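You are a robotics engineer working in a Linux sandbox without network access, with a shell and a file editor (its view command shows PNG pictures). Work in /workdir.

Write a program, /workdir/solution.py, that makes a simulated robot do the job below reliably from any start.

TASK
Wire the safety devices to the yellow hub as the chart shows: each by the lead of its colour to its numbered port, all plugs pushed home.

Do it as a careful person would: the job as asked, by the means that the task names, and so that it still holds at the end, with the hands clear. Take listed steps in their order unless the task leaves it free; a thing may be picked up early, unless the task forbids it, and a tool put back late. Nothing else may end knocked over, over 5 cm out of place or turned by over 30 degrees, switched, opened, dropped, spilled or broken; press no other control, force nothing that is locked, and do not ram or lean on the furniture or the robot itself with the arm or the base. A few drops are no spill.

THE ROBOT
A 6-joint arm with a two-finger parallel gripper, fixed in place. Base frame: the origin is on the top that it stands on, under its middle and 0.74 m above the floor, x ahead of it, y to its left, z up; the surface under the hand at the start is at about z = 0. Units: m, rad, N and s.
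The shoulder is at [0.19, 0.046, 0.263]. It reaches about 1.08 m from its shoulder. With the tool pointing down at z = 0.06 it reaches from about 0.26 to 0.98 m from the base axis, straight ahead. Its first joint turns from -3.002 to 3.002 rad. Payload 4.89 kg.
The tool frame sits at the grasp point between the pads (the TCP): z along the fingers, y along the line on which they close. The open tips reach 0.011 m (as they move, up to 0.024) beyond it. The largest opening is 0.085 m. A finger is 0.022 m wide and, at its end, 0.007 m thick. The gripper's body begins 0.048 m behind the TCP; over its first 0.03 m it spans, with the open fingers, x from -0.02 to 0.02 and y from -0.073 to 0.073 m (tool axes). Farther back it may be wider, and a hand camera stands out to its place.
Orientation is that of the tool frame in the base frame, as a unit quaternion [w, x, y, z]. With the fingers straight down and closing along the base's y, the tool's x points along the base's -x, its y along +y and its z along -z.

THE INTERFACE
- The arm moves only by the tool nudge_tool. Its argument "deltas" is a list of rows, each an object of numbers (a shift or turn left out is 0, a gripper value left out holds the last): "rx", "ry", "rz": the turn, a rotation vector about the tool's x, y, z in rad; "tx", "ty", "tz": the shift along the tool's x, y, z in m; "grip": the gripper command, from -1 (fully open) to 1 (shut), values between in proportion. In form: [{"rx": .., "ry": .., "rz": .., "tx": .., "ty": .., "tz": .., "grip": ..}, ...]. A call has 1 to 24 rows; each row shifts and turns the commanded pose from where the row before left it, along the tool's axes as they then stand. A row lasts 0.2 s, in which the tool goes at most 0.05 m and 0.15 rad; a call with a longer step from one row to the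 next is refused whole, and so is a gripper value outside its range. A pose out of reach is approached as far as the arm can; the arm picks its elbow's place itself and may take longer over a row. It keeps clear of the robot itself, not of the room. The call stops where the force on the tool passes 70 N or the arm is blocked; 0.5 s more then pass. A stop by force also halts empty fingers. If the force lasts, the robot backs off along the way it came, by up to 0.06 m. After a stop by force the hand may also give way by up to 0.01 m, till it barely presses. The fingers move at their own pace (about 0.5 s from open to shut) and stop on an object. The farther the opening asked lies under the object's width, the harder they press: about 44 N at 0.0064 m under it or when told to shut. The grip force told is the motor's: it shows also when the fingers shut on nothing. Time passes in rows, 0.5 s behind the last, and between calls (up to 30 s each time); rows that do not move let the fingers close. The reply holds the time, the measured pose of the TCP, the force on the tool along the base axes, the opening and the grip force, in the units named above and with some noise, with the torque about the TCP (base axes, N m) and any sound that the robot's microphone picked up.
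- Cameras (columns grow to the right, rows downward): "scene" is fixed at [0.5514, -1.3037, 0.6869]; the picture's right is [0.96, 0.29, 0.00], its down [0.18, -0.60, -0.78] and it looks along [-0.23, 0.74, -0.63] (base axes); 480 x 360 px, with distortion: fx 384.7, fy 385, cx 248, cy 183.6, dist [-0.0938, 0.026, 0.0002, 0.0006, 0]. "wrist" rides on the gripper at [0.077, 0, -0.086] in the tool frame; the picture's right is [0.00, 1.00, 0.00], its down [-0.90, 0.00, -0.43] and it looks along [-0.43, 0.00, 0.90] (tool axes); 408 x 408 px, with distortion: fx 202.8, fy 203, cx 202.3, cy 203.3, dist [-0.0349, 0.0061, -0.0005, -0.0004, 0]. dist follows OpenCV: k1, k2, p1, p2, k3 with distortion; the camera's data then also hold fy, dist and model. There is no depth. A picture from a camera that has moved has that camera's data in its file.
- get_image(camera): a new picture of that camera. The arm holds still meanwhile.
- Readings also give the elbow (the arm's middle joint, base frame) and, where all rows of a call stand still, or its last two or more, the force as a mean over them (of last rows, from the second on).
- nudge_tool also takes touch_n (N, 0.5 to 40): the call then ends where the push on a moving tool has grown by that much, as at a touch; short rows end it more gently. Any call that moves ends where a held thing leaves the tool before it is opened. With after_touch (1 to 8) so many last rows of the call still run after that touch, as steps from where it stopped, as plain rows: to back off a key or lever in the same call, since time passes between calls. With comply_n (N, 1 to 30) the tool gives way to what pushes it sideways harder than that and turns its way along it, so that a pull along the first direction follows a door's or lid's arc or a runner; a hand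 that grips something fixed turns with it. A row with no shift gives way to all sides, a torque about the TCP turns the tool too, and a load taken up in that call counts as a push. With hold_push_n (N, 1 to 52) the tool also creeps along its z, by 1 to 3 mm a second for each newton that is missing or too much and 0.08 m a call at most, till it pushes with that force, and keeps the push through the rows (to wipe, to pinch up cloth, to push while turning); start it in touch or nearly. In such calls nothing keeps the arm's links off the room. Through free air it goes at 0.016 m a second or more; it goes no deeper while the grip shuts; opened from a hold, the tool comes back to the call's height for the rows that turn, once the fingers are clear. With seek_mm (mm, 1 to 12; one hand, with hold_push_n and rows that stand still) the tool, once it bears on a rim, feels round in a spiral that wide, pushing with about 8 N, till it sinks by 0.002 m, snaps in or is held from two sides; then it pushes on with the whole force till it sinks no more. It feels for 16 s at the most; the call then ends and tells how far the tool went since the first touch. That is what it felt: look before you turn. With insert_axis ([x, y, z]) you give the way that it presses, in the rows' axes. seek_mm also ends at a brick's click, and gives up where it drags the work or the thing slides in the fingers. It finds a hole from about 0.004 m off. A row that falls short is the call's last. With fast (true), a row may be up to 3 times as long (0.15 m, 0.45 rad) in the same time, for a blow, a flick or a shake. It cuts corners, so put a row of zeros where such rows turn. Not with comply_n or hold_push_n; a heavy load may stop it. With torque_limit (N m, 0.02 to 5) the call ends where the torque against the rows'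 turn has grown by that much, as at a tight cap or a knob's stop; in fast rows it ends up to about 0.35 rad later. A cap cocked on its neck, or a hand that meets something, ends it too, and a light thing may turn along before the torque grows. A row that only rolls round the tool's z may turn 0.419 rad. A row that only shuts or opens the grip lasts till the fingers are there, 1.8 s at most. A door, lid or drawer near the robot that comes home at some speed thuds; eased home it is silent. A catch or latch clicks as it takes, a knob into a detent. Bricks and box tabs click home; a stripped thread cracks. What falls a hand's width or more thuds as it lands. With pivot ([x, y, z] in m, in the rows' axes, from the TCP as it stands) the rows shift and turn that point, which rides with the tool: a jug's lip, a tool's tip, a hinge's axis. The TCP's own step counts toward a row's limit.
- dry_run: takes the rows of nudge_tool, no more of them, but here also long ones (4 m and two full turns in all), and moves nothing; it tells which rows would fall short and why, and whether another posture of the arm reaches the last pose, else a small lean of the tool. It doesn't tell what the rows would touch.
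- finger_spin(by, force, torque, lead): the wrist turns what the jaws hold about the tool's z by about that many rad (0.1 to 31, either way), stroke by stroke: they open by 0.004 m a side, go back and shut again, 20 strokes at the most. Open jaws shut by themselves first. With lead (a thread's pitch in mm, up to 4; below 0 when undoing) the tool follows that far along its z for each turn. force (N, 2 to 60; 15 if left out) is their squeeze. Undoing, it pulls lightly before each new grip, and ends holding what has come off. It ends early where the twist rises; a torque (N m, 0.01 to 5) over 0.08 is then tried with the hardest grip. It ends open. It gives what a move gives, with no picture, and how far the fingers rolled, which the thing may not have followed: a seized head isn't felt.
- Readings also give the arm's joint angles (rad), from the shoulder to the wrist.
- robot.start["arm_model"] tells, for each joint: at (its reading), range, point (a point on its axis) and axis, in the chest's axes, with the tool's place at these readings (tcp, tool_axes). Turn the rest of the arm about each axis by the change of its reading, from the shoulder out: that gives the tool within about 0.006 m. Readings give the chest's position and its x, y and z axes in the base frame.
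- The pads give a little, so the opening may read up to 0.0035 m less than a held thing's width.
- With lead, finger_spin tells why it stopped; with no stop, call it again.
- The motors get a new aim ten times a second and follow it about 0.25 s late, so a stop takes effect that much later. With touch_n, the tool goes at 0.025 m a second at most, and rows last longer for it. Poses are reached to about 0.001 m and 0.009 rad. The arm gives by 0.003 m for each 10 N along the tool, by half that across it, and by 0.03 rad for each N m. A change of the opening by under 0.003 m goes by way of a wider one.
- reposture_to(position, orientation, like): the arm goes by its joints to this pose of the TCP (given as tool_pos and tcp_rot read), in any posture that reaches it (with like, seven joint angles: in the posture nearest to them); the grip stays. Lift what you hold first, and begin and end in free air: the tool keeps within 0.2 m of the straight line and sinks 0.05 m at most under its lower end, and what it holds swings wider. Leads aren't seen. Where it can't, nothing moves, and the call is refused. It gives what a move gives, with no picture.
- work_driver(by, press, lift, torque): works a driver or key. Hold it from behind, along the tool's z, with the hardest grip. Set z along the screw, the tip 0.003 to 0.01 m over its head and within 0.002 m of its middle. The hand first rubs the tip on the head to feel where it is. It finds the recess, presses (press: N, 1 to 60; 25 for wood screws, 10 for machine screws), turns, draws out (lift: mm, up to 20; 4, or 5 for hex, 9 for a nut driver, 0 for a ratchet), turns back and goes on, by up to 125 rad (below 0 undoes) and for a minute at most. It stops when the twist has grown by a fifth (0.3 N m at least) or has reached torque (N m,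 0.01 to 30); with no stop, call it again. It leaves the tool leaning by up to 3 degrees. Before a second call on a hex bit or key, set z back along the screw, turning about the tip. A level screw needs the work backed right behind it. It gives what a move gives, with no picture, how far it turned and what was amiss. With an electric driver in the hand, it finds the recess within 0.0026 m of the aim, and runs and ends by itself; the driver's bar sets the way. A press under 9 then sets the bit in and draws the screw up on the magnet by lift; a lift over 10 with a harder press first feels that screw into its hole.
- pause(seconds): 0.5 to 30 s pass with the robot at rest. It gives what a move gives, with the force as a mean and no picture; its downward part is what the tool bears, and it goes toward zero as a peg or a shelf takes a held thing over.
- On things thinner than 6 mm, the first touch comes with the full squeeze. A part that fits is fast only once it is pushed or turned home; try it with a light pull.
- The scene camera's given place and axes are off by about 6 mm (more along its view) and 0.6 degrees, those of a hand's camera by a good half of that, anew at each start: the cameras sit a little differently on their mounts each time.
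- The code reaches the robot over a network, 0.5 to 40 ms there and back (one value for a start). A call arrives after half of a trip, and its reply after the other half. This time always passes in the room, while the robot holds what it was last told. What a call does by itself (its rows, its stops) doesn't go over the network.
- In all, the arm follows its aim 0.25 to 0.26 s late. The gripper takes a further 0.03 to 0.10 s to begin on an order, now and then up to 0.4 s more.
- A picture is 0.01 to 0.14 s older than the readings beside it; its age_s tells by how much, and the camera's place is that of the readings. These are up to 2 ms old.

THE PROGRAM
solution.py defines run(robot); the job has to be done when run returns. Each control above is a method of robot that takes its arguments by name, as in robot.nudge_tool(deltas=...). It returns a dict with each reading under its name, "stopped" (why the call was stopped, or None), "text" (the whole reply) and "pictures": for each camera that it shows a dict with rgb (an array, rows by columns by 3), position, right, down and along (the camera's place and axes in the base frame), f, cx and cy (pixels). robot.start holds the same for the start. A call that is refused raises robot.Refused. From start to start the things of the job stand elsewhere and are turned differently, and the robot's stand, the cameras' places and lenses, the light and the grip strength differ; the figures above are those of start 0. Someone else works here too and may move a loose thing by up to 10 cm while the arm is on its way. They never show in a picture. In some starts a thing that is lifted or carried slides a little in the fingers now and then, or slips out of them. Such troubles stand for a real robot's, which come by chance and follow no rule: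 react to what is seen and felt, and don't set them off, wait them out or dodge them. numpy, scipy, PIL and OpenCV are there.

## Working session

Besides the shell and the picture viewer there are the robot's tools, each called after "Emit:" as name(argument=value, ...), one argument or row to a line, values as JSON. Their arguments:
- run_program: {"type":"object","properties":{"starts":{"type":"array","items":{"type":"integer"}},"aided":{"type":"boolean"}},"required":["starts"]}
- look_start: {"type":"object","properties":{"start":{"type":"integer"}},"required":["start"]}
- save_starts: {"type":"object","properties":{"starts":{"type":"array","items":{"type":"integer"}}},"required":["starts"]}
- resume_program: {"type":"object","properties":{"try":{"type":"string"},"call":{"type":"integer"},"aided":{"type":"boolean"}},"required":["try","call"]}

Start 0 reads:
time: 0.0
tool_pos: [0.3176, -0.3309, 0.3482]
tcp_rot: [0.0, 0.0, 1.0, -0.001]
wrist_force: [0.1, 0.3, 0.5]
torque: [0.03, -0.01, 0.02]
opening: 0.0848
grasp_force: 0.1
joint angles: [-1.234, -0.199, 0.0, 2.0, 1.801, 1.573, -1.234]
elbow: [0.0416, 0.0818, 0.6808]
chest position: [0.0001, 0.0001, 0.2633]
chest axes: [[1.0, -0.0004, 0.0], [0.0004, 1.0, 0.0], [0.0, 0.0, 1.0]]
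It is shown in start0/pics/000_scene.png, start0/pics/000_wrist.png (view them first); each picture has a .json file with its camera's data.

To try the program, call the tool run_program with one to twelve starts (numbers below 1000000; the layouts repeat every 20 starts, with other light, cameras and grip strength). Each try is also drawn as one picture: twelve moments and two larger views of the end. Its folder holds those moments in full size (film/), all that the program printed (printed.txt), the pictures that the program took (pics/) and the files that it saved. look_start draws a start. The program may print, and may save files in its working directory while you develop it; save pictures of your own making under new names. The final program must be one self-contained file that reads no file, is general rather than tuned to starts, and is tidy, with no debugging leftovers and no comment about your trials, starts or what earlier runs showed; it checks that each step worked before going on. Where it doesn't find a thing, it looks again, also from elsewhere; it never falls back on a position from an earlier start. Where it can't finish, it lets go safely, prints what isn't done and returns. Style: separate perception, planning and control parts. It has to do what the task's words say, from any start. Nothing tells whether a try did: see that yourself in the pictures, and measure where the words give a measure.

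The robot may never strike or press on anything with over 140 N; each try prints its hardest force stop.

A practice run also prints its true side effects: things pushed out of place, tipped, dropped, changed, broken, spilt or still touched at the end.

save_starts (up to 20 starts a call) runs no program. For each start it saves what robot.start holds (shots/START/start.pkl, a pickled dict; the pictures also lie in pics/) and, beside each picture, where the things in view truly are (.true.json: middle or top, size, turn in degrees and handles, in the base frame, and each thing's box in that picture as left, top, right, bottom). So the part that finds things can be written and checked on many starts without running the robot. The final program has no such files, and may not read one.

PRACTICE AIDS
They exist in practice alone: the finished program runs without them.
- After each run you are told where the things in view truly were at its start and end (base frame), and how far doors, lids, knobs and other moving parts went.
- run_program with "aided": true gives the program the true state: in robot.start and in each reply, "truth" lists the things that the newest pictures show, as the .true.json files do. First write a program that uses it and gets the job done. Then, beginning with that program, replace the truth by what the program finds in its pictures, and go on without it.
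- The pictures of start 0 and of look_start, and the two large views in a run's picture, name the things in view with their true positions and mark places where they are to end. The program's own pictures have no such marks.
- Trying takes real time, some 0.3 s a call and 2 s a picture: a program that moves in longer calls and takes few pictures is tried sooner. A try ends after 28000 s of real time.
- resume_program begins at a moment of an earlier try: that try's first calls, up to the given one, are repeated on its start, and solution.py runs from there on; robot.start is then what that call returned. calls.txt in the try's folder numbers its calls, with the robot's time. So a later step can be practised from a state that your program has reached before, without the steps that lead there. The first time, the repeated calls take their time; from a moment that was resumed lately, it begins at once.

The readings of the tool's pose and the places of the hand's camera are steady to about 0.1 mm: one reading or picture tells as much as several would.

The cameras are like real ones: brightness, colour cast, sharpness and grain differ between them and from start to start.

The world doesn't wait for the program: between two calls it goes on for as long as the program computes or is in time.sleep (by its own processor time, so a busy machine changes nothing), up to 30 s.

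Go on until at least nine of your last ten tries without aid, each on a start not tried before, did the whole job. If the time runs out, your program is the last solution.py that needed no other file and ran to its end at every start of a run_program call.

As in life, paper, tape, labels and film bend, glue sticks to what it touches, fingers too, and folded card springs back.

```bash
cd /workdir; ls -laR . | head -50; cat start0/pics/*.json; nproc; free -g; python3 -c "import cv2, scipy, numpy; print(cv2.__version__, scipy.__version__, numpy.__version__)"; pip list 2>/dev/null
```

```text
.:
total 16
drwxr-xr-x  4 agent agent 4096 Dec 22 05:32 .
drwxr-xr-x 22 root  root  4096 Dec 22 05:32 ..
drwxr-xr-x  2 agent agent 4096 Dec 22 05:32 pics
drwxr-xr-x  3 agent agent 4096 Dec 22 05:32 start0

./pics:
total 8
drwxr-xr-x 2 agent agent 4096 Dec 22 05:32 .
drwxr-xr-x 4 agent agent 4096 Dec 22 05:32 ..

./start0:
total 12
drwxr-xr-x 3 agent agent 4096 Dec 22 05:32 .
drwxr-xr-x 4 agent agent 4096 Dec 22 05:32 ..
drwxr-xr-x 2 agent agent 4096 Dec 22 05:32 pics

./start0/pics:
total 496
drwxr-xr-x 2 agent agent   4096 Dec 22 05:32 .
drwxr-xr-x 3 agent agent   4096 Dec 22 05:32 ..
-rw-r--r-- 1 agent agent    272 Jan  1  1970 000_scene.json
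-rw-r--r-- 1 agent agent 254313 Jan  1  1970 000_scene.png
-rw-r--r-- 1 agent agent    273 Jan  1  1970 000_wrist.json
-rw-r--r-- 1 agent agent 230148 Jan  1  1970 000_wrist.png
{"position": [0.5514, -1.3037, 0.6869], "right": [0.9558, 0.294, 0.0], "down": [0.185, -0.6014, -0.7772], "along": [-0.2285, 0.7429, -0.6292], "f": 384.7, "cx": 248.0, "cy": 183.6, "fy": 385.0, "dist": [-0.0938, 0.026, 0.0002, 0.0006, 0], "model": "radial", "age_s": 0.12}{"position": [0.2392, -0.3297, 0.4349], "right": [0.0008, 1.0, 0.0004], "down": [0.9023, -0.0009, 0.4312], "along": [0.4312, 0.0, -0.9023], "f": 202.8, "cx": 202.3, "cy": 203.3, "fy": 203.0, "dist": [-0.0349, 0.0061, -0.0005, -0.0004, 0], "model": "radial", "age_s": 0.034}2
               total        used        free      shared  buff/cache   available
Mem:               3           0           3           0           0           3
Swap:              0           0           0
4.12.0 1.16.1 2.3.5
```

View /workdir/start0/pics/000_scene.png

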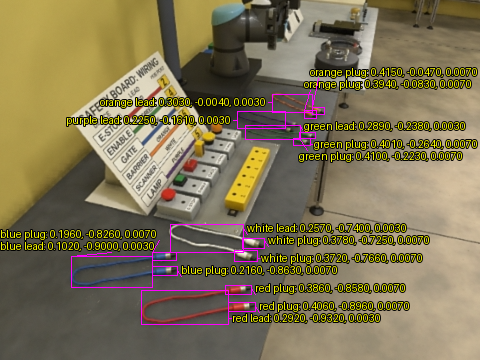

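View /workdir/start0/pics/000_wrist.png

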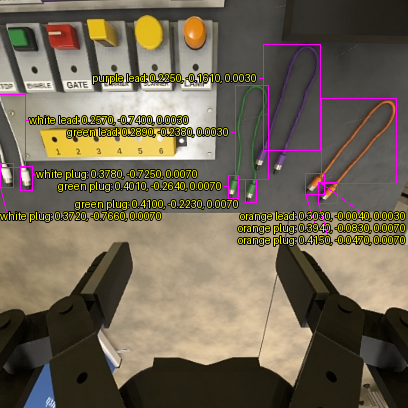

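Emit:
save_starts(
  starts=[0,1,2,3,4,5,6,7,8,9,10,11,12,13,14,15,16,17,18,19],
)

```text
shots/0: start.pkl, pics/000_scene.true.json, pics/000_wrist.true.json
shots/1: start.pkl, pics/000_scene.true.json, pics/000_wrist.true.json
shots/2: start.pkl, pics/000_scene.true.json, pics/000_wrist.true.json
shots/3: start.pkl, pics/000_scene.true.json, pics/000_wrist.true.json
shots/4: start.pkl, pics/000_scene.true.json, pics/000_wrist.true.json
shots/5: start.pkl, pics/000_scene.true.json, pics/000_wrist.true.json
shots/6: start.pkl, pics/000_scene.true.json, pics/000_wrist.true.json
shots/7: start.pkl, pics/000_scene.true.json, pics/000_wrist.true.json
shots/8: start.pkl, pics/000_scene.true.json, pics/000_wrist.true.json
shots/9: start.pkl, pics/000_scene.true.json, pics/000_wrist.true.json
shots/10: start.pkl, pics/000_scene.true.json, pics/000_wrist.true.json
shots/11: start.pkl, pics/000_scene.true.json, pics/000_wrist.true.json
shots/12: start.pkl, pics/000_scene.true.json, pics/000_wrist.true.json
shots/13: start.pkl, pics/000_scene.true.json, pics/000_wrist.true.json
shots/14: start.pkl, pics/000_scene.true.json, pics/000_wrist.true.json
shots/15: start.pkl, pics/000_scene.true.json, pics/000_wrist.true.json
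shots/16: start.pkl, pics/000_scene.true.json, pics/000_wrist.true.json
shots/17: start.pkl, pics/000_scene.true.json, pics/000_wrist.true.json
shots/18: start.pkl, pics/000_scene.true.json, pics/000_wrist.true.json
shots/19: start.pkl, pics/000_scene.true.json, pics/000_wrist.true.json
```

```bash
cd /workdir; mkdir -p tmp; python3 -c "
import pickle,numpy as np,cv2
for g in range(3):
    ims=[]
    for s in range(g*8,min(20,g*8+8)):
        d=pickle.load(open(f'shots/{s}/start.pkl','rb'))
        a=d['pictures']['scene']['rgb'];b=d['pictures']['wrist']['rgb']
        im=np.zeros((408,888,3),np.uint8); im[:a.shape[0],:a.shape[1]]=a; im[:b.shape[0],480:480+b.shape[1]]=b
        cv2.putText(im,str(s),(5,400),0,1,(255,255,255),2)
        ims.append(im)
        print(s,d['tool_pos'],d['tcp_rot'],d['pictures']['scene']['position'],a.shape,b.shape,d['pictures']['wrist']['f'])
    while len(ims)<8: ims.append(np.zeros_like(im))
    M=np.vstack([np.hstack(ims[i:i+2]) for i in range(0,8,2)])
    cv2.imwrite(f'tmp/m{g}.png',M[:,:,::-1])
"
```

```text
0 [0.3176, -0.3309, 0.3482] [0.0, 0.0, 1.0, -0.001] [ 0.5514 -1.3037  0.6869] (360, 480, 3) (408, 408, 3) 202.8
1 [0.2885, -0.3627, 0.307] [0.0, 0.001, 1.0, 0.0] [ 0.6706 -0.9075  0.9755] (360, 480, 3) (408, 408, 3) 202.8
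2 [0.1805, -0.5249, 0.26] [0.0, 0.001, 1.0, 0.0] [ 0.4473 -1.0617  0.9586] (360, 480, 3) (408, 408, 3) 202.8
3 [0.4673, -0.2344, 0.3302] [0.0, 0.0, 1.0, 0.0] [ 1.2936 -0.5609  0.7146] (360, 480, 3) (408, 408, 3) 202.8
4 [0.5204, -0.2386, 0.3058] [0.0, 0.0, 1.0, 0.0] [ 0.6766 -1.0565  0.9346] (360, 480, 3) (408, 408, 3) 202.8
5 [0.5242, -0.2377, 0.288] [0.0, 0.0, 1.0, -0.001] [ 1.2947 -0.4087  0.782 ] (360, 480, 3) (408, 408, 3) 202.8
6 [0.4422, -0.2794, 0.2797] [0.0, 0.0, 1.0, 0.0] [0.7644 0.9799 0.8407] (360, 480, 3) (408, 408, 3) 202.8
7 [0.1883, -0.4032, 0.2993] [0.0, 0.0, 1.0, 0.0] [0.457  0.4986 0.8376] (360, 480, 3) (408, 408, 3) 202.8
8 [0.4569, -0.2269, 0.2752] [0.0, 0.001, 1.0, 0.0] [ 0.3773 -1.1036  0.93  ] (360, 480, 3) (408, 408, 3) 202.8
9 [0.3567, -0.4808, 0.36] [0.0, 0.0, 1.0, 0.0] [0.2325 0.4026 0.9304] (360, 480, 3) (408, 408, 3) 202.8
10 [0.3241, -0.5545, 0.3052] [0.0, 0.0, 1.0, 0.0] [ 0.5598 -1.1778  0.8684] (360, 480, 3) (408, 408, 3) 202.8
11 [0.5261, -0.3086, 0.3027] [0.0, 0.0, 1.0, 0.0] [ 1.2018 -0.4371  0.8167] (360, 480, 3) (408, 408, 3) 202.8
12 [0.371, -0.5152, 0.2596] [0.0, 0.0, 1.0, 0.0] [ 0.7235 -1.2367  0.7005] (360, 480, 3) (408, 408, 3) 202.8
13 [0.604, 0.199, 0.3496] [0.0, 0.0, 1.0, 0.0] [1.2744 0.6258 0.7089] (360, 480, 3) (408, 408, 3) 202.8
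14 [0.4934, -0.1915, 0.3277] [0.0, 0.0, 1.0, 0.0] [ 1.2677 -0.2667  0.8716] (360, 480, 3) (408, 408, 3) 202.8
15 [-0.0093, -0.5134, 0.321] [0.0, 0.001, 1.0, 0.0] [0.7868 0.0903 0.7364] (360, 480, 3) (408, 408, 3) 202.8
16 [0.0939, -0.4917, 0.3329] [0.0, 0.001, 1.0, 0.0] [ 0.6546 -1.0989  0.8789] (360, 480, 3) (408, 408, 3) 202.8
17 [0.5078, -0.1862, 0.3405] [0.0, 0.0, 1.0, 0.0] [ 1.3379 -0.2917  0.794 ] (360, 480, 3) (408, 408, 3) 202.8
18 [0.476, -0.1917, 0.3012] [0.0, 0.001, 1.0, 0.0] [ 1.0617 -1.573   1.2648] (360, 480, 3) (408, 408, 3) 202.8
19 [0.0102, -0.5306, 0.2764] [0.0, 0.001, 1.0, 0.0] [0.6475 0.2495 0.6909] (360, 480, 3) (408, 408, 3) 202.8
```

View /workdir/tmp/m0.png

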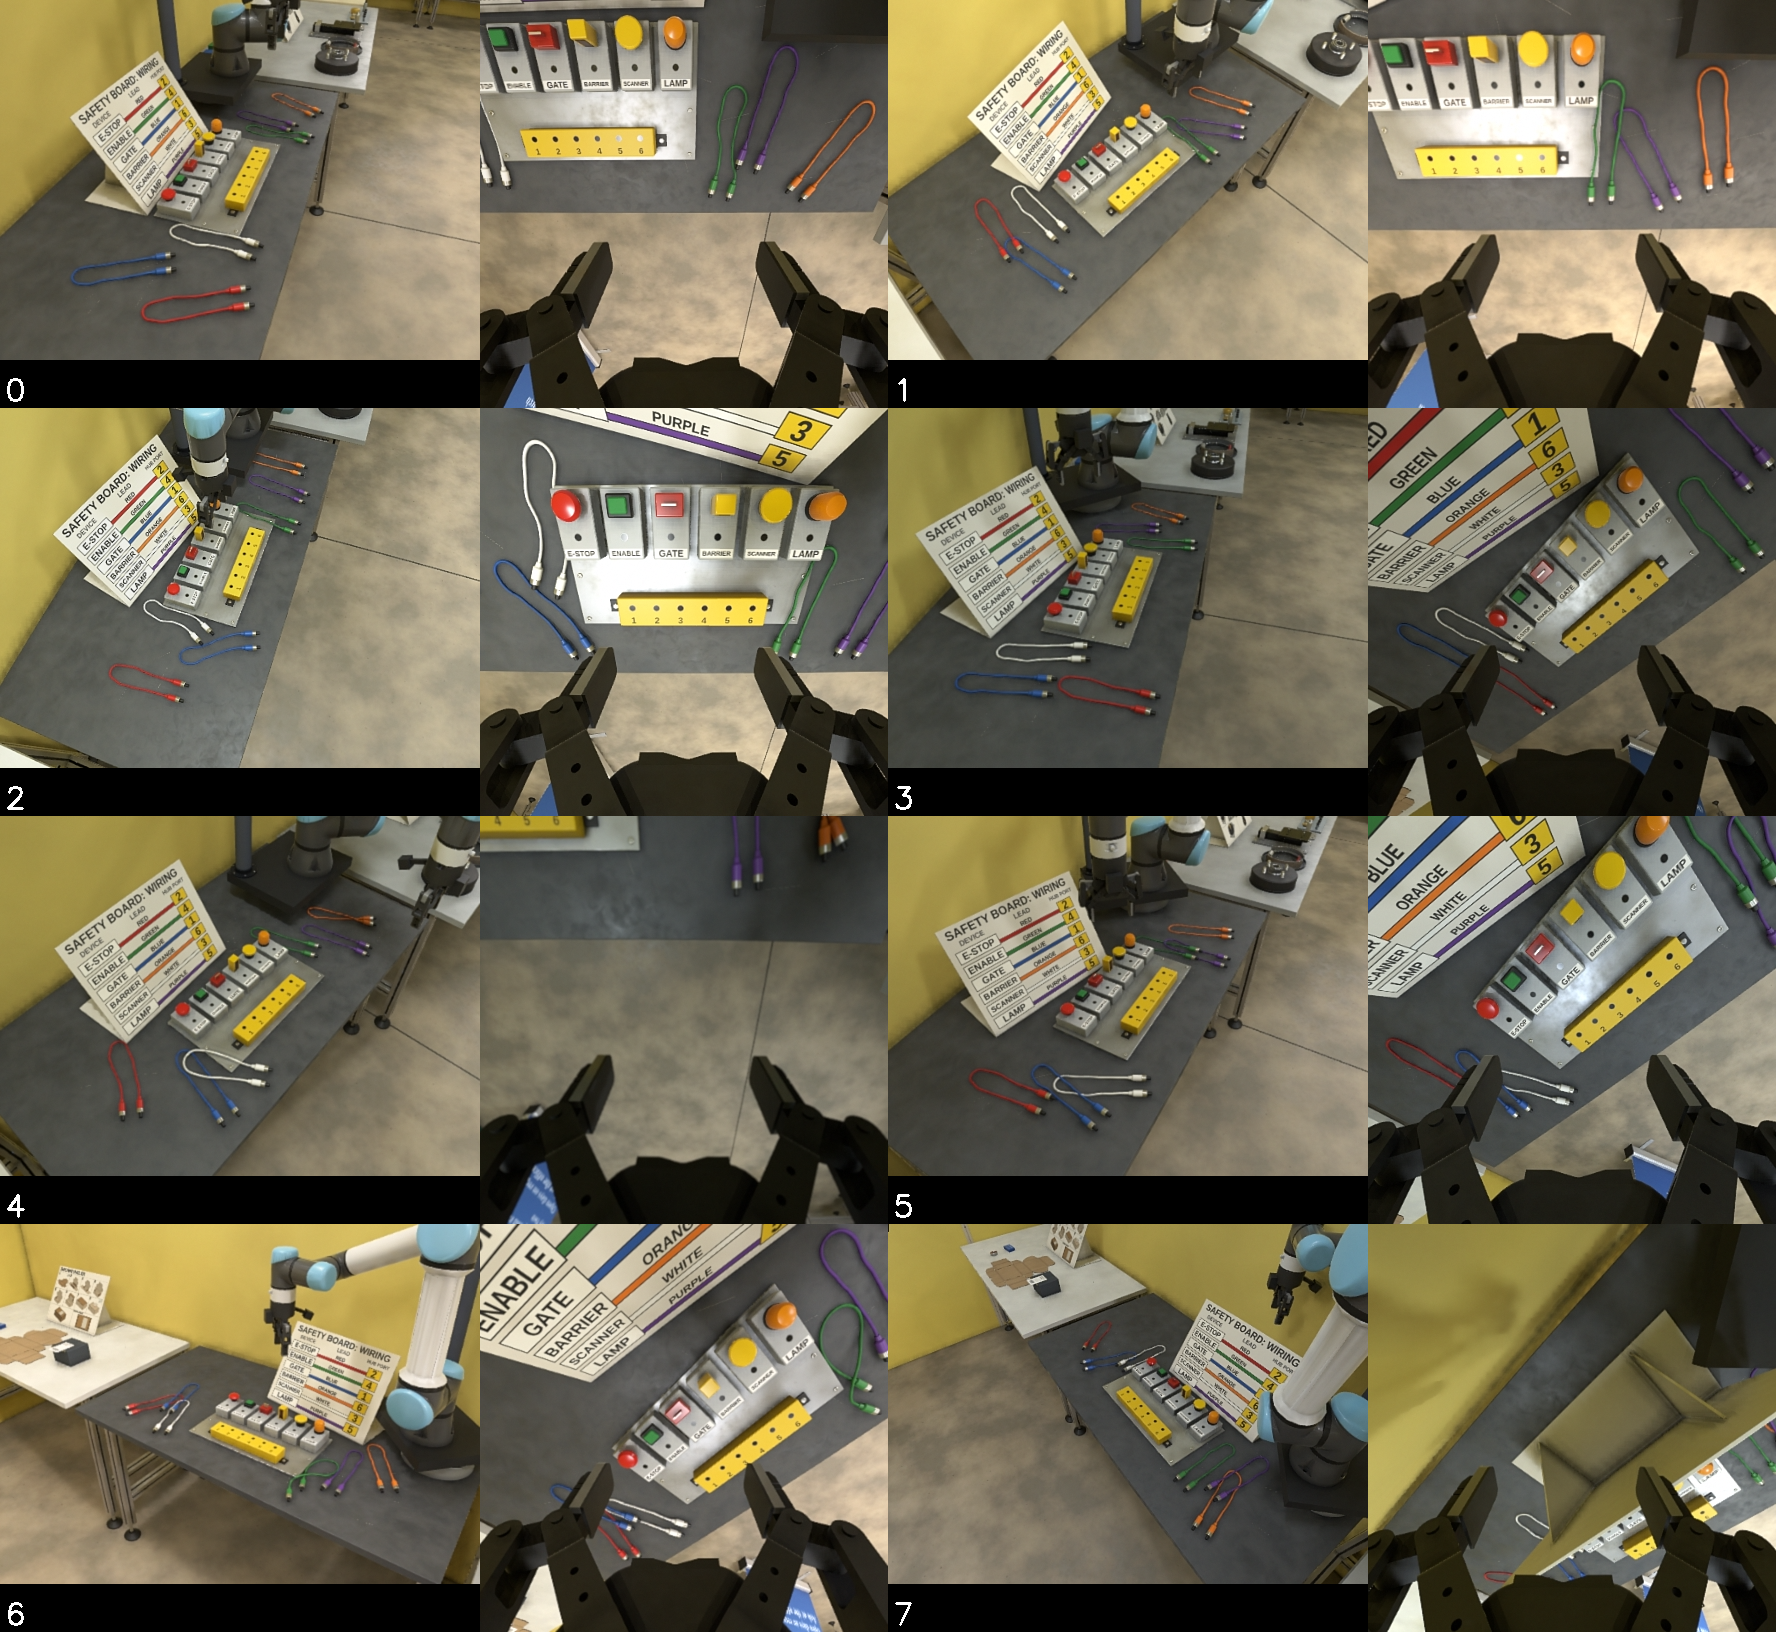

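View /workdir/tmp/m1.png

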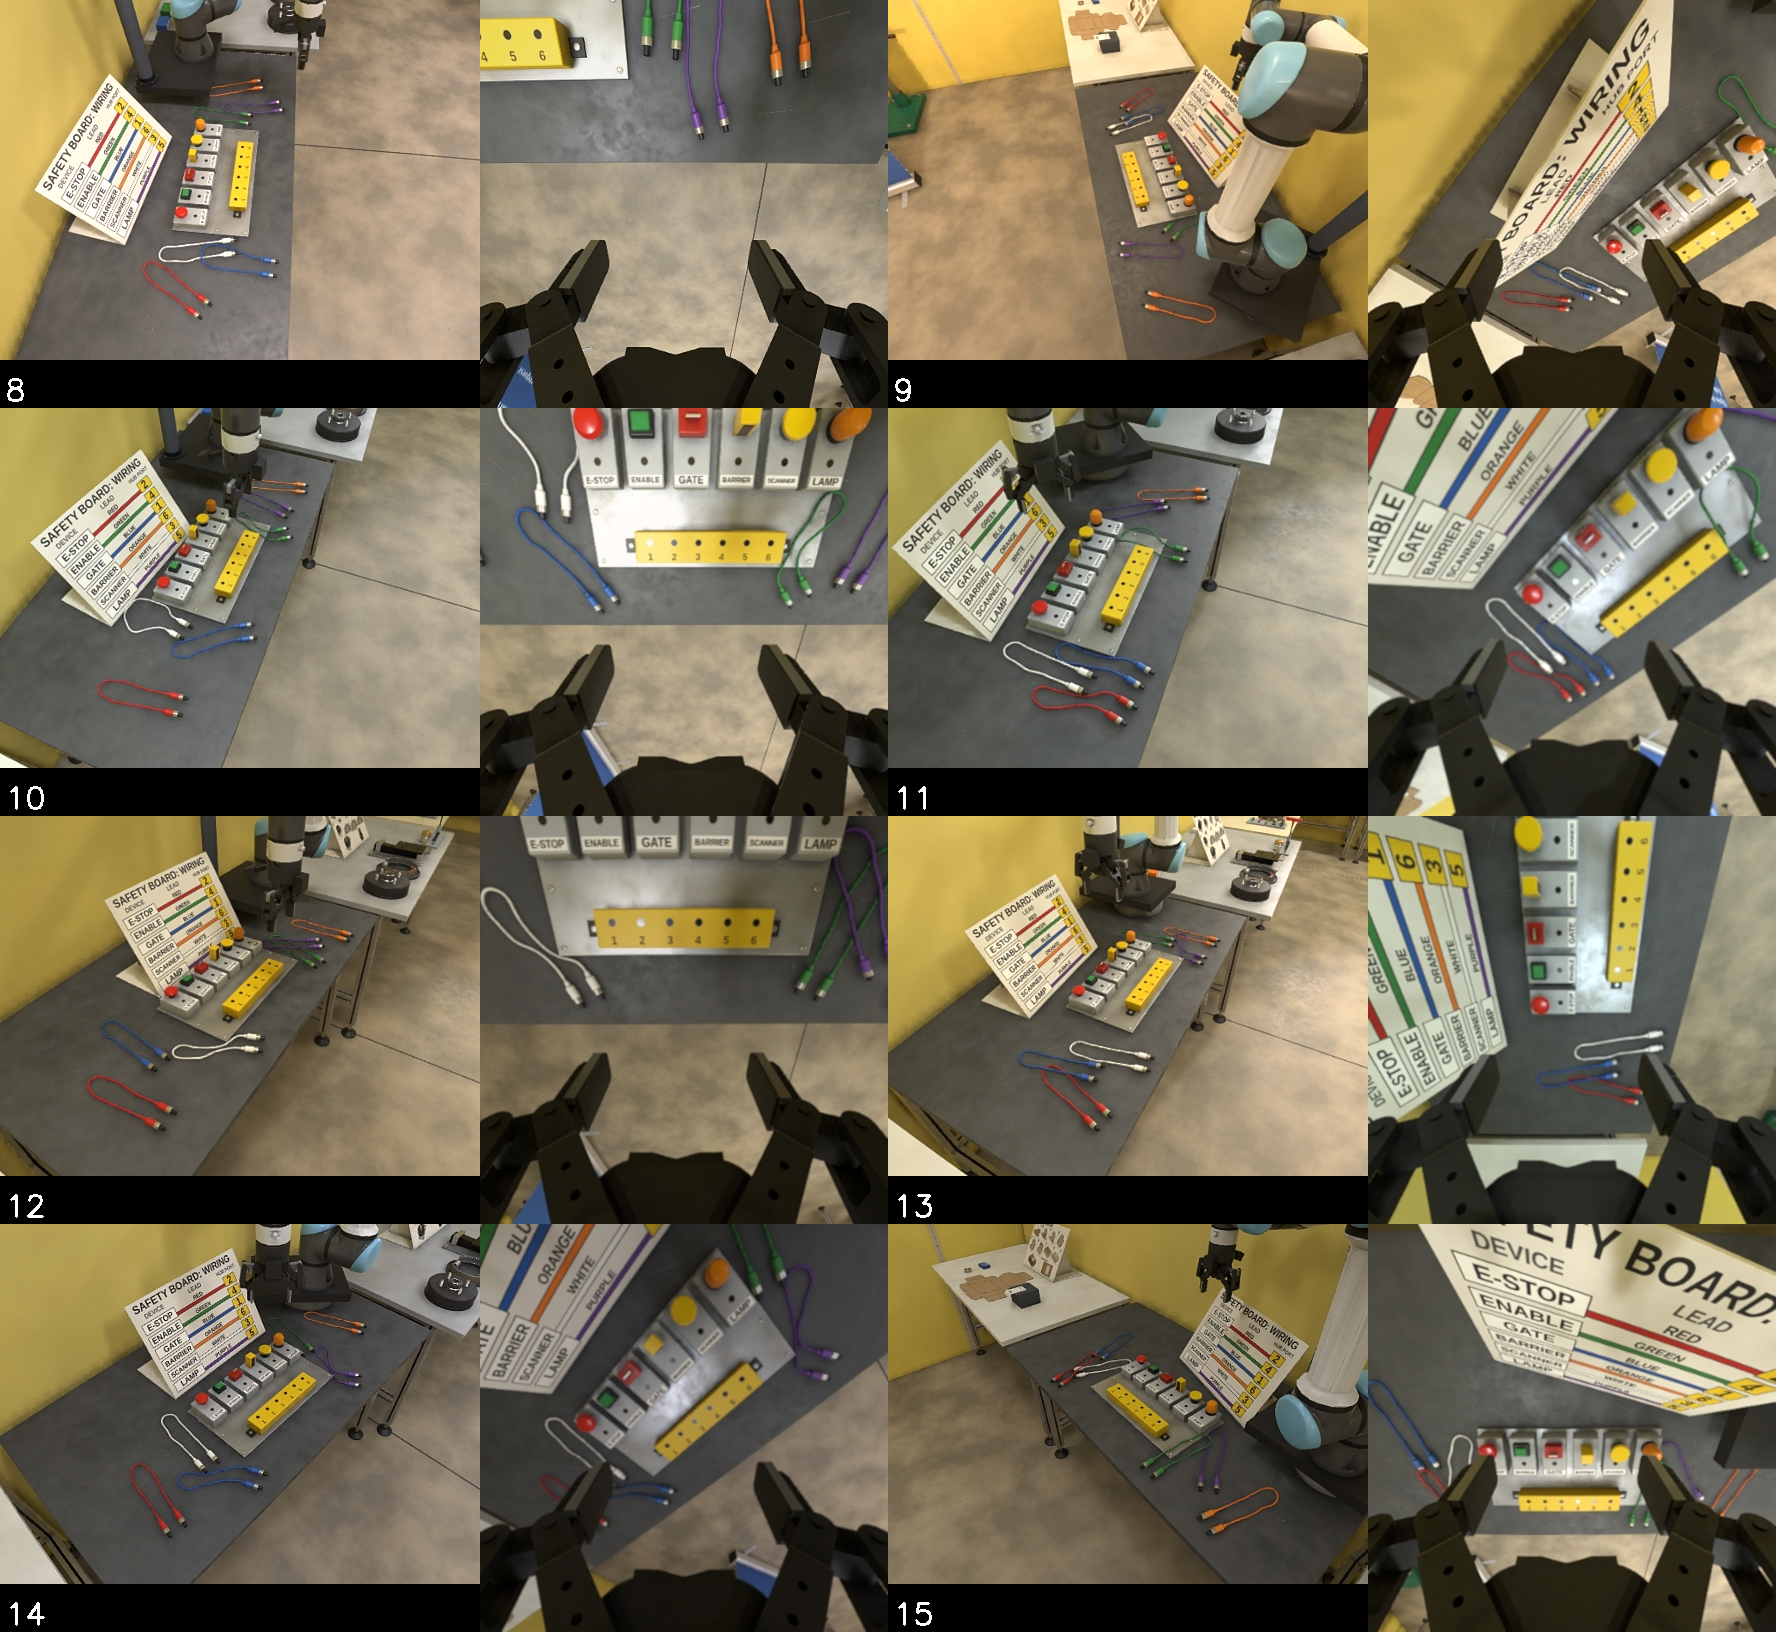

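View /workdir/tmp/m2.png

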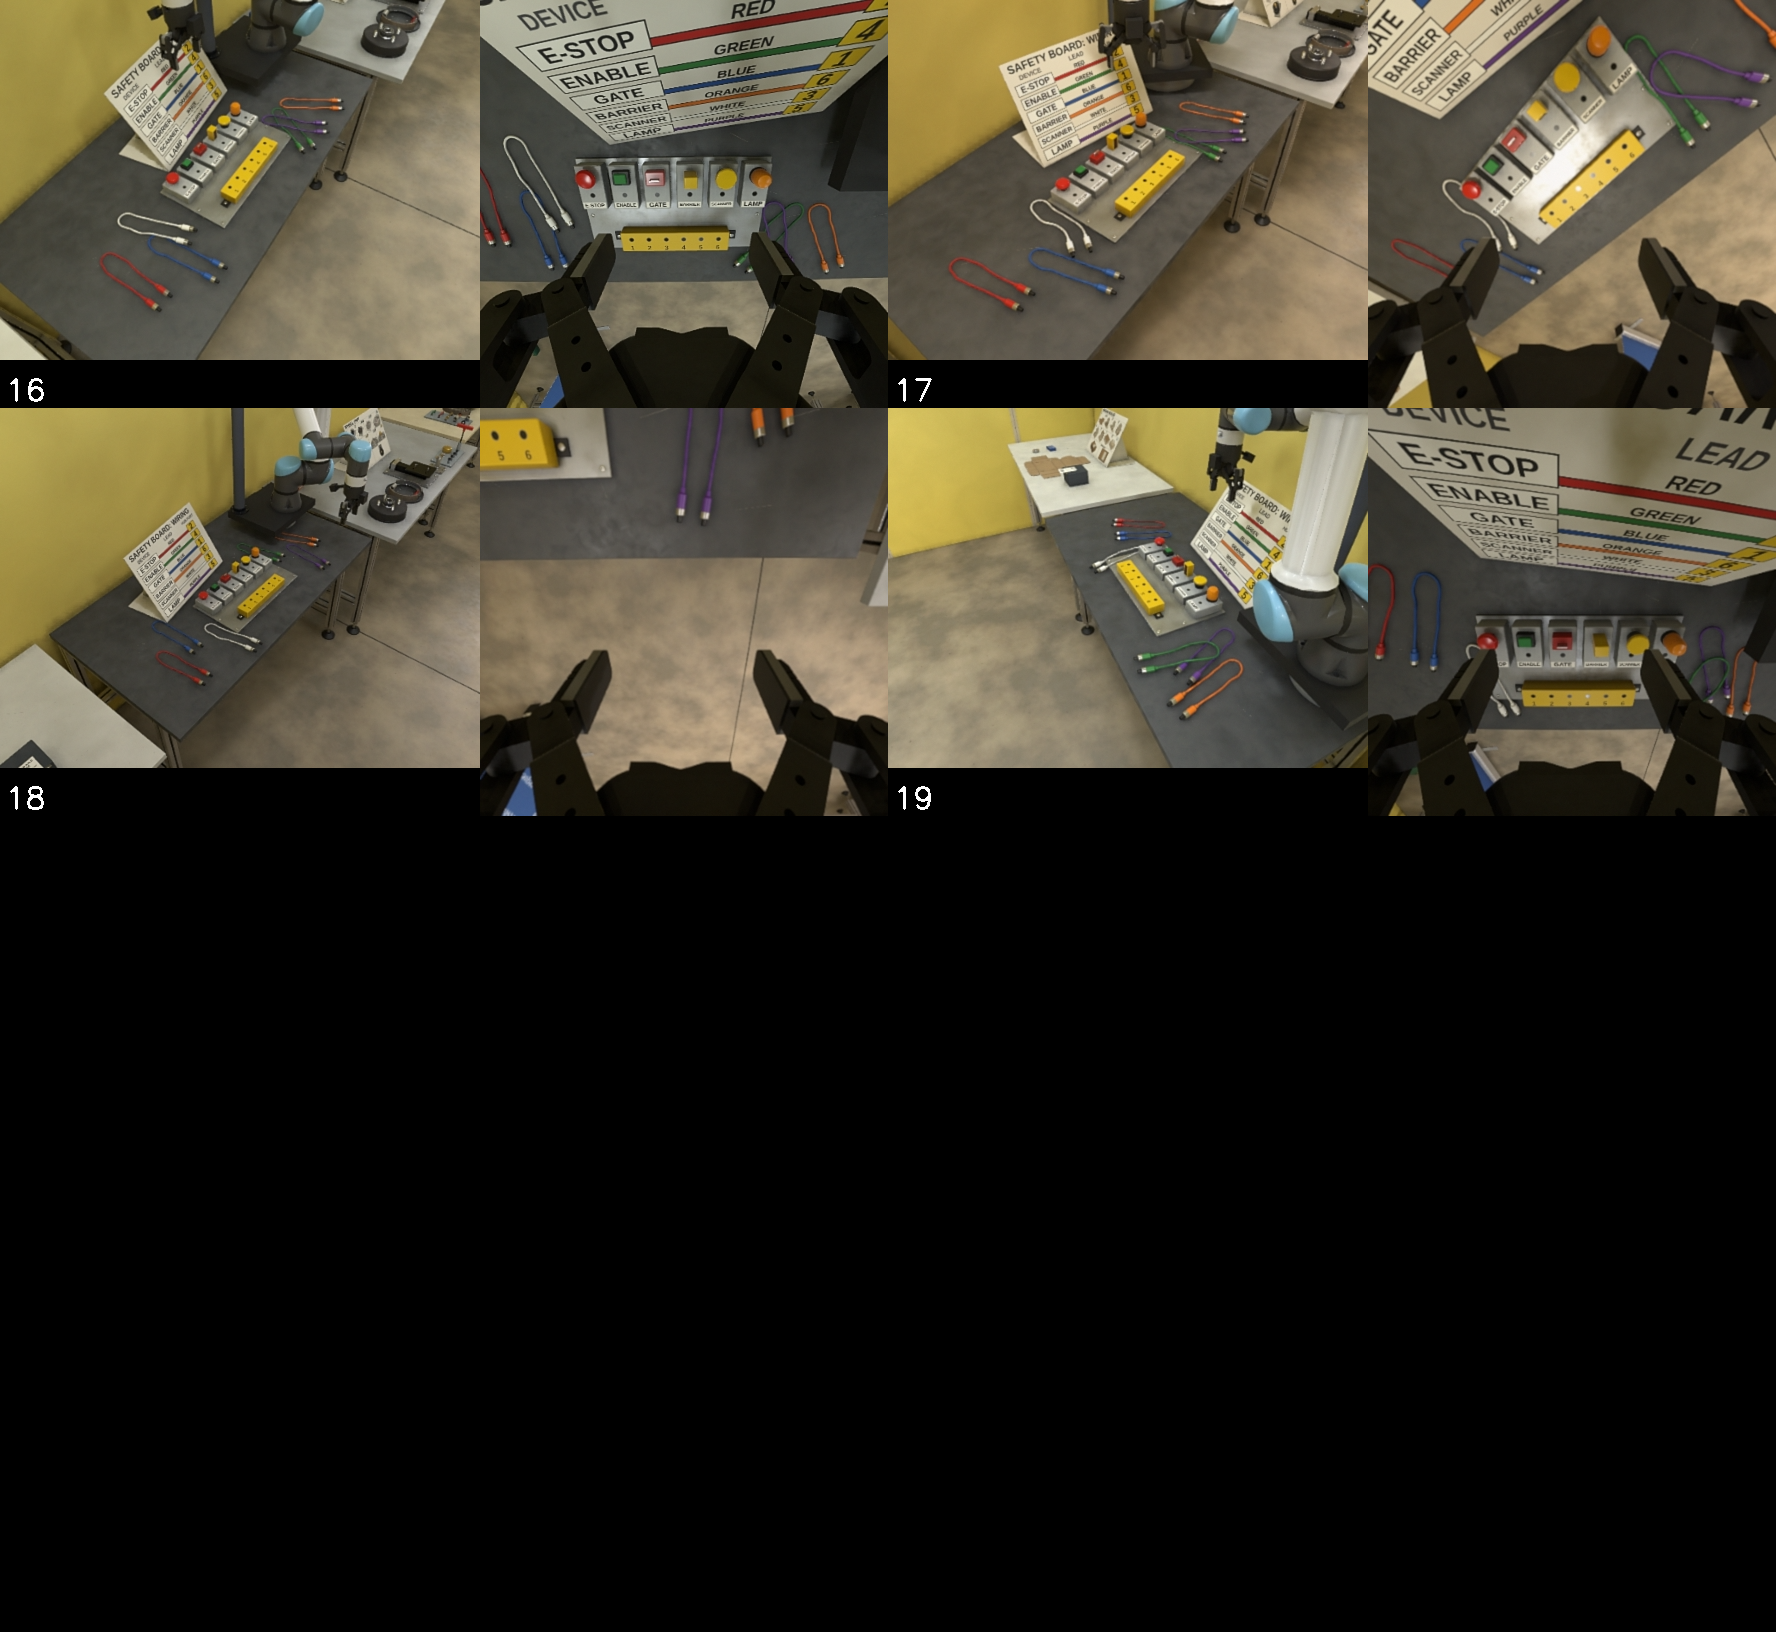

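```bash
cd /workdir; mkdir -p dev; cat > dev/base.py <<'EOF'
import numpy as np, cv2, pickle, time
from scipy.spatial.transform import Rotation as Rot

def quat_to_R(q):
    return Rot.from_quat([q[1],q[2],q[3],q[0]]).as_matrix()
def unit(v):
    v=np.asarray(v,float); return v/np.linalg.norm(v)
def tool_R(yaw,pitch):
    """camera side (tool x) faces azimuth yaw; pitch>0 swings tool z toward that azimuth"""
    h=np.array([np.cos(yaw),np.sin(yaw),0.]); d=np.array([0,0,-1.])
    z=d*np.cos(pitch)+h*np.sin(pitch); x=h*np.cos(pitch)-d*np.sin(pitch)
    return np.column_stack([x,np.cross(z,x),z])
class Arm:
    def __init__(s,robot):
        s.r=robot; s.take(robot.start); s.n=0
    def take(s,o):
        s.o=o; s.p=np.array(o['tool_pos']); s.R=quat_to_R(o['tcp_rot']); return o
    def rows(s,p,R,p0=None,R0=None,step=0.045,ang=0.14):
        p0=s.p if p0 is None else p0; R0=s.R if R0 is None else R0
        rv=Rot.from_matrix(R0.T@R).as_rotvec(); d=np.asarray(p)-p0
        n=max(1,int(np.ceil(max(np.linalg.norm(d)/step,np.linalg.norm(rv)/ang))))
        out=[]; Rc=R0
        for i in range(n):
            t=Rc.T@d/n; w=rv/n
            out.append(dict(tx=t[0],ty=t[1],tz=t[2],rx=w[0],ry=w[1],rz=w[2]))
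            Rc=Rc@Rot.from_rotvec(w).as_matrix()
        return [{k:float(v) for k,v in r.items()} for r in out]
    def go(s,p,R=None,step=0.045,ang=0.14,**kw):
        R=s.R if R is None else R
        rows=s.rows(p,R,step=step,ang=ang)
        for i in range(0,len(rows),24):
            o=s.take(s.r.nudge_tool(deltas=rows[i:i+24],**kw))
            if o['stopped']: print('STOP',o['stopped']); break
        print('go',np.round(p,4),'err',np.round((s.p-p)*1000,1),np.round(Rot.from_matrix(R.T@s.R).as_rotvec(),3),'F',o['wrist_force'],'t',o['time'],o['joint angles'],list(o.get('pictures',{})))
        return o
    def grip(s,w):
        o=s.take(s.r.nudge_tool(deltas=[dict(grip=float(np.clip(1-2*w/0.085,-1,1)))]))
        print('grip',w,o['opening'],o['grasp_force']); return o
    def pic(s,cam='wrist',name=None):
        o=s.r.get_image(camera=cam); s.take(o)
        s.n+=1
        with open(f'{name or s.n}.pkl','wb') as f: pickle.dump(o,f)
        return o
EOF
cat dev/base.py > solution.py; cat >> solution.py <<'EOF'
def run(robot):
    import os
    print(os.getcwd(), os.listdir('.'), os.path.exists('/workdir/dev/base.py'))
    a=Arm(robot)
    R=tool_R(np.pi,0)
    o=a.go([0.33,-0.5,0.25],R); print(o['text'])
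    o=a.pic(); print(o['text']); print(o.keys())
    a.go([0.33,-0.58,0.12],R); a.pic()
    a.go([0.33,-0.42,0.12],R); a.pic()
    a.go([0.25,-0.42,0.13],R); a.pic()
    a.go([0.25,-0.58,0.13],R); a.pic()
    a.go([0.33,-0.5,0.12],tool_R(np.pi,0.9)); a.pic()
    a.go([0.33,-0.5,0.2],tool_R(np.pi,1.4)); a.pic()
    a.go([0.40,-0.75,0.2],R)
    a.go([0.40,-0.75,0.04],R); a.pic()
    a.go([0.42,-0.75,0.04],tool_R(np.pi,0.9)); a.pic()
    a.go([0.40,-0.75,0.2],R)
    print(robot.dry_run(deltas=a.rows([0.394,-0.083,0.01],tool_R(-0.5,1.0),step=10,ang=10))['text'])
    print(robot.dry_run(deltas=a.rows([0.378,-0.725,0.01],tool_R(-0.15,1.0),step=10,ang=10)))
EOF
```

```text
(no output)
```

Emit:
run_program(
  starts=[0],
  aided=true,
)

```text
start 0: the program crashed; ended at 2 s after 2 calls; force stops 0; side effects: none; picture: runs/002_start0/film.png
truly, at the start (base frame, m): red lead middle [0.292, -0.932, 0.003]; red plug middle [0.406, -0.896, 0.007], turned 118.0 degrees; red plug middle [0.386, -0.858, 0.007], turned 118.0 degrees; green lead middle [0.289, -0.238, 0.003]; green plug middle [0.401, -0.264, 0.007], turned 78.0 degrees; green plug middle [0.41, -0.223, 0.007], turned 78.0 degrees; blue lead middle [0.102, -0.9, 0.003]; blue plug middle [0.216, -0.863, 0.007], turned 118.0 degrees; blue plug middle [0.196, -0.826, 0.007], turned 118.0 degrees; orange lead middle [0.303, -0.004, 0.003]; orange plug middle [0.394, -0.083, 0.007], turned 59.0 degrees; orange plug middle [0.415, -0.047, 0.007], turned 59.0 degrees; white lead middle [0.257, -0.74, 0.003]; white plug middle [0.372, -0.766, 0.007], turned 81.0 degrees; white plug middle [0.378, -0.725, 0.007], turned 81.0 degrees; purple lead middle [0.225, -0.161, 0.003]
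truly, at the end (base frame, m): red lead middle [0.292, -0.932, 0.003]; red plug middle [0.406, -0.896, 0.007], turned 118.0 degrees; red plug middle [0.386, -0.858, 0.007], turned 118.0 degrees; green lead middle [0.289, -0.238, 0.003]; green plug middle [0.401, -0.264, 0.007], turned 78.0 degrees; green plug middle [0.41, -0.223, 0.007], turned 78.0 degrees; blue lead middle [0.102, -0.9, 0.003]; blue plug middle [0.216, -0.863, 0.007], turned 118.0 degrees; blue plug middle [0.196, -0.826, 0.007], turned 118.0 degrees; orange lead middle [0.303, -0.004, 0.003]; orange plug middle [0.394, -0.083, 0.007], turned 59.0 degrees; orange plug middle [0.415, -0.047, 0.007], turned 59.0 degrees; white lead middle [0.257, -0.74, 0.003]; white plug middle [0.372, -0.766, 0.007], turned 81.0 degrees; white plug middle [0.378, -0.725, 0.007], turned 81.0 degrees; purple lead middle [0.225, -0.161, 0.003]
/workdir/runs/002_start0 ['.link', 'solution.py', 'printed.txt', 'pics'] True
go [ 0.33 -0.5   0.25] err [-0.4  1.6 -1. ] [-0.004  0.002 -0.   ] F [0.3, -0.3, 0.6] t 1.6 [-1.312, 0.25, 0.0, 1.808, 2.054, 1.573, -1.312] []
time: 1.6
tool_pos: [0.3296, -0.4984, 0.249]
tcp_rot: [-0.001, 0.0, 1.0, 0.002]
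wrist_force: [0.3, -0.3, 0.6]
torque: [0.0, 0.02, -0.04]
opening: 0.0848
grasp_force: 0.0
joint angles: [-1.312, 0.25, 0.0, 1.808, 2.054, 1.573, -1.312]
elbow: [0.0933, -0.0993, 0.6737]
joints allow a turn about the tool's z of: [4.363, -1.745]
chest position: [0.0001, -0.0001, 0.2633]
chest axes: [[1.0, 0.0, 0.0], [0.0, 1.0, 0.0], [0.0, 0.0, 1.0]]
Traceback (most recent call last):
  File "solution.py", line 50, in run
    o=a.pic(); print(o['text']); print(o.keys())
  File "solution.py", line 40, in pic
    o=s.r.get_image(camera=cam); s.take(o)
                                 ~~~~~~^^^
  File "solution.py", line 17, in take
    s.o=o; s.p=np.array(o['tool_pos']); s.R=quat_to_R(o['tcp_rot']); return o
                        ~^^^^^^^^^^^^
KeyError: 'tool_pos'
```

```bash
cd /workdir; sed -i 's/o=s.r.get_image(camera=cam); s.take(o)/o=s.r.get_image(camera=cam); o["tool"]=(s.p,s.R)/' dev/base.py solution.py
```

```text
(no output)
```

Emit:
run_program(
  starts=[0],
)

```text
start 0: the program ran to its end; ended at 18 s after 22 calls; force stops 0; side effects: none; picture: runs/003_start0/film.png
truly, at the start (base frame, m): red lead middle [0.292, -0.932, 0.003]; red plug middle [0.406, -0.896, 0.007], turned 118.0 degrees; red plug middle [0.386, -0.858, 0.007], turned 118.0 degrees; green lead middle [0.289, -0.238, 0.003]; green plug middle [0.401, -0.264, 0.007], turned 78.0 degrees; green plug middle [0.41, -0.223, 0.007], turned 78.0 degrees; blue lead middle [0.102, -0.9, 0.003]; blue plug middle [0.216, -0.863, 0.007], turned 118.0 degrees; blue plug middle [0.196, -0.826, 0.007], turned 118.0 degrees; orange lead middle [0.303, -0.004, 0.003]; orange plug middle [0.394, -0.083, 0.007], turned 59.0 degrees; orange plug middle [0.415, -0.047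, 0.007], turned 59.0 degrees; white lead middle [0.257, -0.74, 0.003]; white plug middle [0.372, -0.766, 0.007], turned 81.0 degrees; white plug middle [0.378, -0.725, 0.007], turned 81.0 degrees; purple lead middle [0.225, -0.161, 0.003]
truly, at the end (base frame, m): red lead middle [0.292, -0.932, 0.003]; red plug middle [0.406, -0.896, 0.007], turned 118.0 degrees; red plug middle [0.386, -0.858, 0.007], turned 118.0 degrees; green plug middle [0.401, -0.264, 0.007], turned 78.0 degrees; green plug middle [0.41, -0.223, 0.007], turned 78.0 degrees; blue lead middle [0.102, -0.9, 0.003]; blue plug middle [0.216, -0.863, 0.007], turned 118.0 degrees; blue plug middle [0.196, -0.826, 0.007], turned 118.0 degrees; orange lead middle [0.303, -0.004, 0.003]; orange plug middle [0.394, -0.083, 0.007], turned 59.0 degrees; orange plug middle [0.415, -0.047, 0.007], turned 59.0 degrees; white lead middle [0.257, -0.74, 0.003]; white plug middle [0.372, -0.766, 0.007], turned 81.0 degrees; white plug middle [0.378, -0.725, 0.007], turned 81.0 degrees; purple plug middle [0.335, -0.209, 0.007], turned 76.0 degrees; purple plug middle [0.345, -0.168, 0.007], turned 76.0 degrees
[-0.001, 0.0, 1.0, 0.002]
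wrist_force: [0.4, -0.4, 0.2]
torque: [0.01, 0.03, -0.04]
opening: 0.0848
grasp_force: 0.0
joint angles: [-1.312, 0.25, 0.0, 1.808, 2.054, 1.571, -1.312]
elbow: [0.0933, -0.0993, 0.6737]
joints allow a turn about the tool's z of: [4.363, -1.745]
chest position: [0.0001, -0.0001, 0.2633]
chest axes: [[1.0, -0.0001, 0.0], [0.0001, 1.0, 0.0], [0.0, 0.0, 1.0]]
taken
dict_keys(['stopped', 'text', 'taken', 'pictures', 'tool'])
go [ 0.33 -0.58  0.12] err [ 1.  -2.3  0. ] [-0.002  0.002 -0.   ] F [0.3, 0.5, 0.8] t 2.9 [-1.346, 0.578, 0.0, 1.705, 2.283, 1.573, -1.346] []
go [ 0.33 -0.42  0.12] err [-0.9  3.2  0.5] [ 0.01  -0.002 -0.   ] F [0.7, -1.5, -0.3] t 4.2 [-1.271, 0.312, 0.0, 2.154, 2.475, 1.571, -1.271] []
go [ 0.25 -0.42  0.13] err [ 0.6 -1.9  0.1] [-0.002 -0.004  0.002] F [-1.0, -0.4, 0.0] t 5.2 [-1.443, 0.229, 0.0, 2.232, 2.459, 1.567, -1.442] []
go [ 0.25 -0.58  0.13] err [ 0.6 -1.3  0.4] [-0.008  0.002 -0.   ] F [-0.7, -0.5, 0.6] t 6.6 [-1.475, 0.508, 0.0, 1.792, 2.293, 1.573, -1.473] []
go [ 0.33 -0.5   0.12] err [ 0.   0.4 -1.5] [ 0.007 -0.002  0.003] F [-0.1, -0.7, -0.1] t 8.7 [-1.025, 0.73, 0.0, 1.553, 1.712, 2.307, -0.798] []
go [ 0.33 -0.5   0.2 ] err [ 0.2 -0.6 -0.7] [ 0.001  0.002 -0.002] F [0.0, -0.3, -0.2] t 10.1 [-0.965, 0.894, 0.0, 1.194, 0.81, 2.519, -0.241] []
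go [ 0.4  -0.75  0.2 ] err [-1.1  0.2  2.1] [ 0.002  0.002 -0.   ] F [0.2, 0.4, 0.1] t 12.9 [-1.309, 0.887, 0.0, 0.908, 1.796, 1.573, -1.309] []
go [ 0.4  -0.75  0.04] err [ 0.6 -1.3 -4.3] [-0.004  0.    -0.   ] F [0.0, 0.4, 0.3] t 14.2 [-1.309, 1.066, 0.0, 1.012, 2.075, 1.571, -1.307] []
go [ 0.42 -0.75  0.04] err [-2.2  1.9  1.8] [ 0.006 -0.093  0.001] F [-0.5, -0.1, 0.5] t 16.2 [-1.098, 1.574, 0.0, 0.024, 1.157, 2.274, -0.935] []
go [ 0.4  -0.75  0.2 ] err [-0.4  1.  -0.4] [-0.002  0.004  0.004] F [1.0, -0.5, -0.1] t 18.0 [-1.307, 0.89, 0.0, 0.909, 1.796, 1.574, -1.306] []
would fall short: row 1 (row 1: the arm would meet the robot's body; short by 0.229 m and 0.89 rad; no clear posture reaches the last pose from here; it does with the tool turned by [-0.122, 0.07, -0.227] rad about the base axes)
{'stopped': None, 'text': 'would fall short: row 1 (row 1: joint 6 at its end (1 is at the shoulder); short by 0.07 m and 1.117 rad; another posture of the arm reaches the last pose)', 'would fall short': 'row 1 (row 1: joint 6 at its end (1 is at the shoulder); short by 0.07 m and 1.117 rad; another posture of the arm reaches the last pose)', 'pictures': {}}
```

```bash
cd /workdir; ls runs/* runs/*/pics; cat runs/003*/calls.txt | cut -c1-200
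```

```text
runs/002_start0:
calls.txt
film
film.png
pics
printed.txt
solution.py

runs/002_start0/pics:
000_scene.json
000_scene.png
000_wrist.json
000_wrist.png
002_wrist.json
002_wrist.png

runs/003_start0:
1.pkl
2.pkl
3.pkl
4.pkl
5.pkl
6.pkl
7.pkl
8.pkl
9.pkl
calls.txt
film
film.png
pics
printed.txt
solution.py

runs/003_start0/pics:
000_scene.json
000_scene.png
000_wrist.json
000_wrist.png
002_wrist.json
002_wrist.png
004_wrist.json
004_wrist.png
006_wrist.json
006_wrist.png
009_wrist.json
009_wrist.png
011_wrist.json
011_wrist.png
013_wrist.json
013_wrist.png
015_wrist.json
015_wrist.png
019_wrist.json
019_wrist.png
021_wrist.json
021_wrist.png
1 1.5 s nudge_tool
2 1.6 s get_image
3 2.9 s nudge_tool
4 2.9 s get_image
5 4.2 s nudge_tool
6 4.3 s get_image
7 5.2 s nudge_tool
8 5.2 s get_image
9 6.6 s nudge_tool
10 6.6 s get_image
11 8.7 s nudge_tool
12 8.7 s get_image
13 10.1 s nudge_tool
14 10.2 s get_image
15 12.9 s nudge_tool
16 14.2 s nudge_tool
17 14.2 s get_image
18 16.2 s nudge_tool
19 16.2 s get_image
20 18.0 s nudge_tool
21 18.0 s dry_run
22 18.0 s dry_run
```

```bash
cd /workdir; cat > dev/mont.py <<'EOF'
import sys,cv2,numpy as np,os
def mont(out,files,cols=3,scale=1.5,crop=None):
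    ims=[]
    for f in files:
        im=cv2.imread(f) if isinstance(f,str) else f
        if crop: im=im[crop[1]:crop[3],crop[0]:crop[2]]
        im=cv2.resize(im,None,fx=scale,fy=scale,interpolation=cv2.INTER_CUBIC)
        if isinstance(f,str): cv2.putText(im,os.path.basename(f)[:-4][-14:],(3,im.shape[0]-5),0,0.5,(0,255,255),1)
        ims.append(im)
    h=max(i.shape[0] for i in ims); w=max(i.shape[1] for i in ims)
    rows=(len(ims)+cols-1)//cols
    M=np.zeros((rows*h,cols*w,3),np.uint8)
    for k,i in enumerate(ims): M[k//cols*h:k//cols*h+i.shape[0],k%cols*w:k%cols*w+i.shape[1]]=i
    cv2.imwrite(out,M)
if __name__=='__main__':
    a=sys.argv
    crop=None if a[4]=='-' else [int(x) for x in a[4].split(',')]
    mont(a[1],a[5:],int(a[2]),float(a[3]),crop)
EOF
python3 dev/mont.py tmp/a.png 3 1.5 0,0,408,300 runs/003_start0/pics/0{02,04,06,09,11,13,15,19,21}_wrist.png; ls runs/003_start0/pics/ -la | tail -5
```

```text
-rw-r--r-- 1 agent agent 226915 Jan  1  1970 015_wrist.png
-rw-r--r-- 1 agent agent    274 Jan  1  1970 019_wrist.json
-rw-r--r-- 1 agent agent 201362 Jan  1  1970 019_wrist.png
-rw-r--r-- 1 agent agent    279 Jan  1  1970 021_wrist.json
-rw-r--r-- 1 agent agent 205949 Jan  1  1970 021_wrist.png
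```

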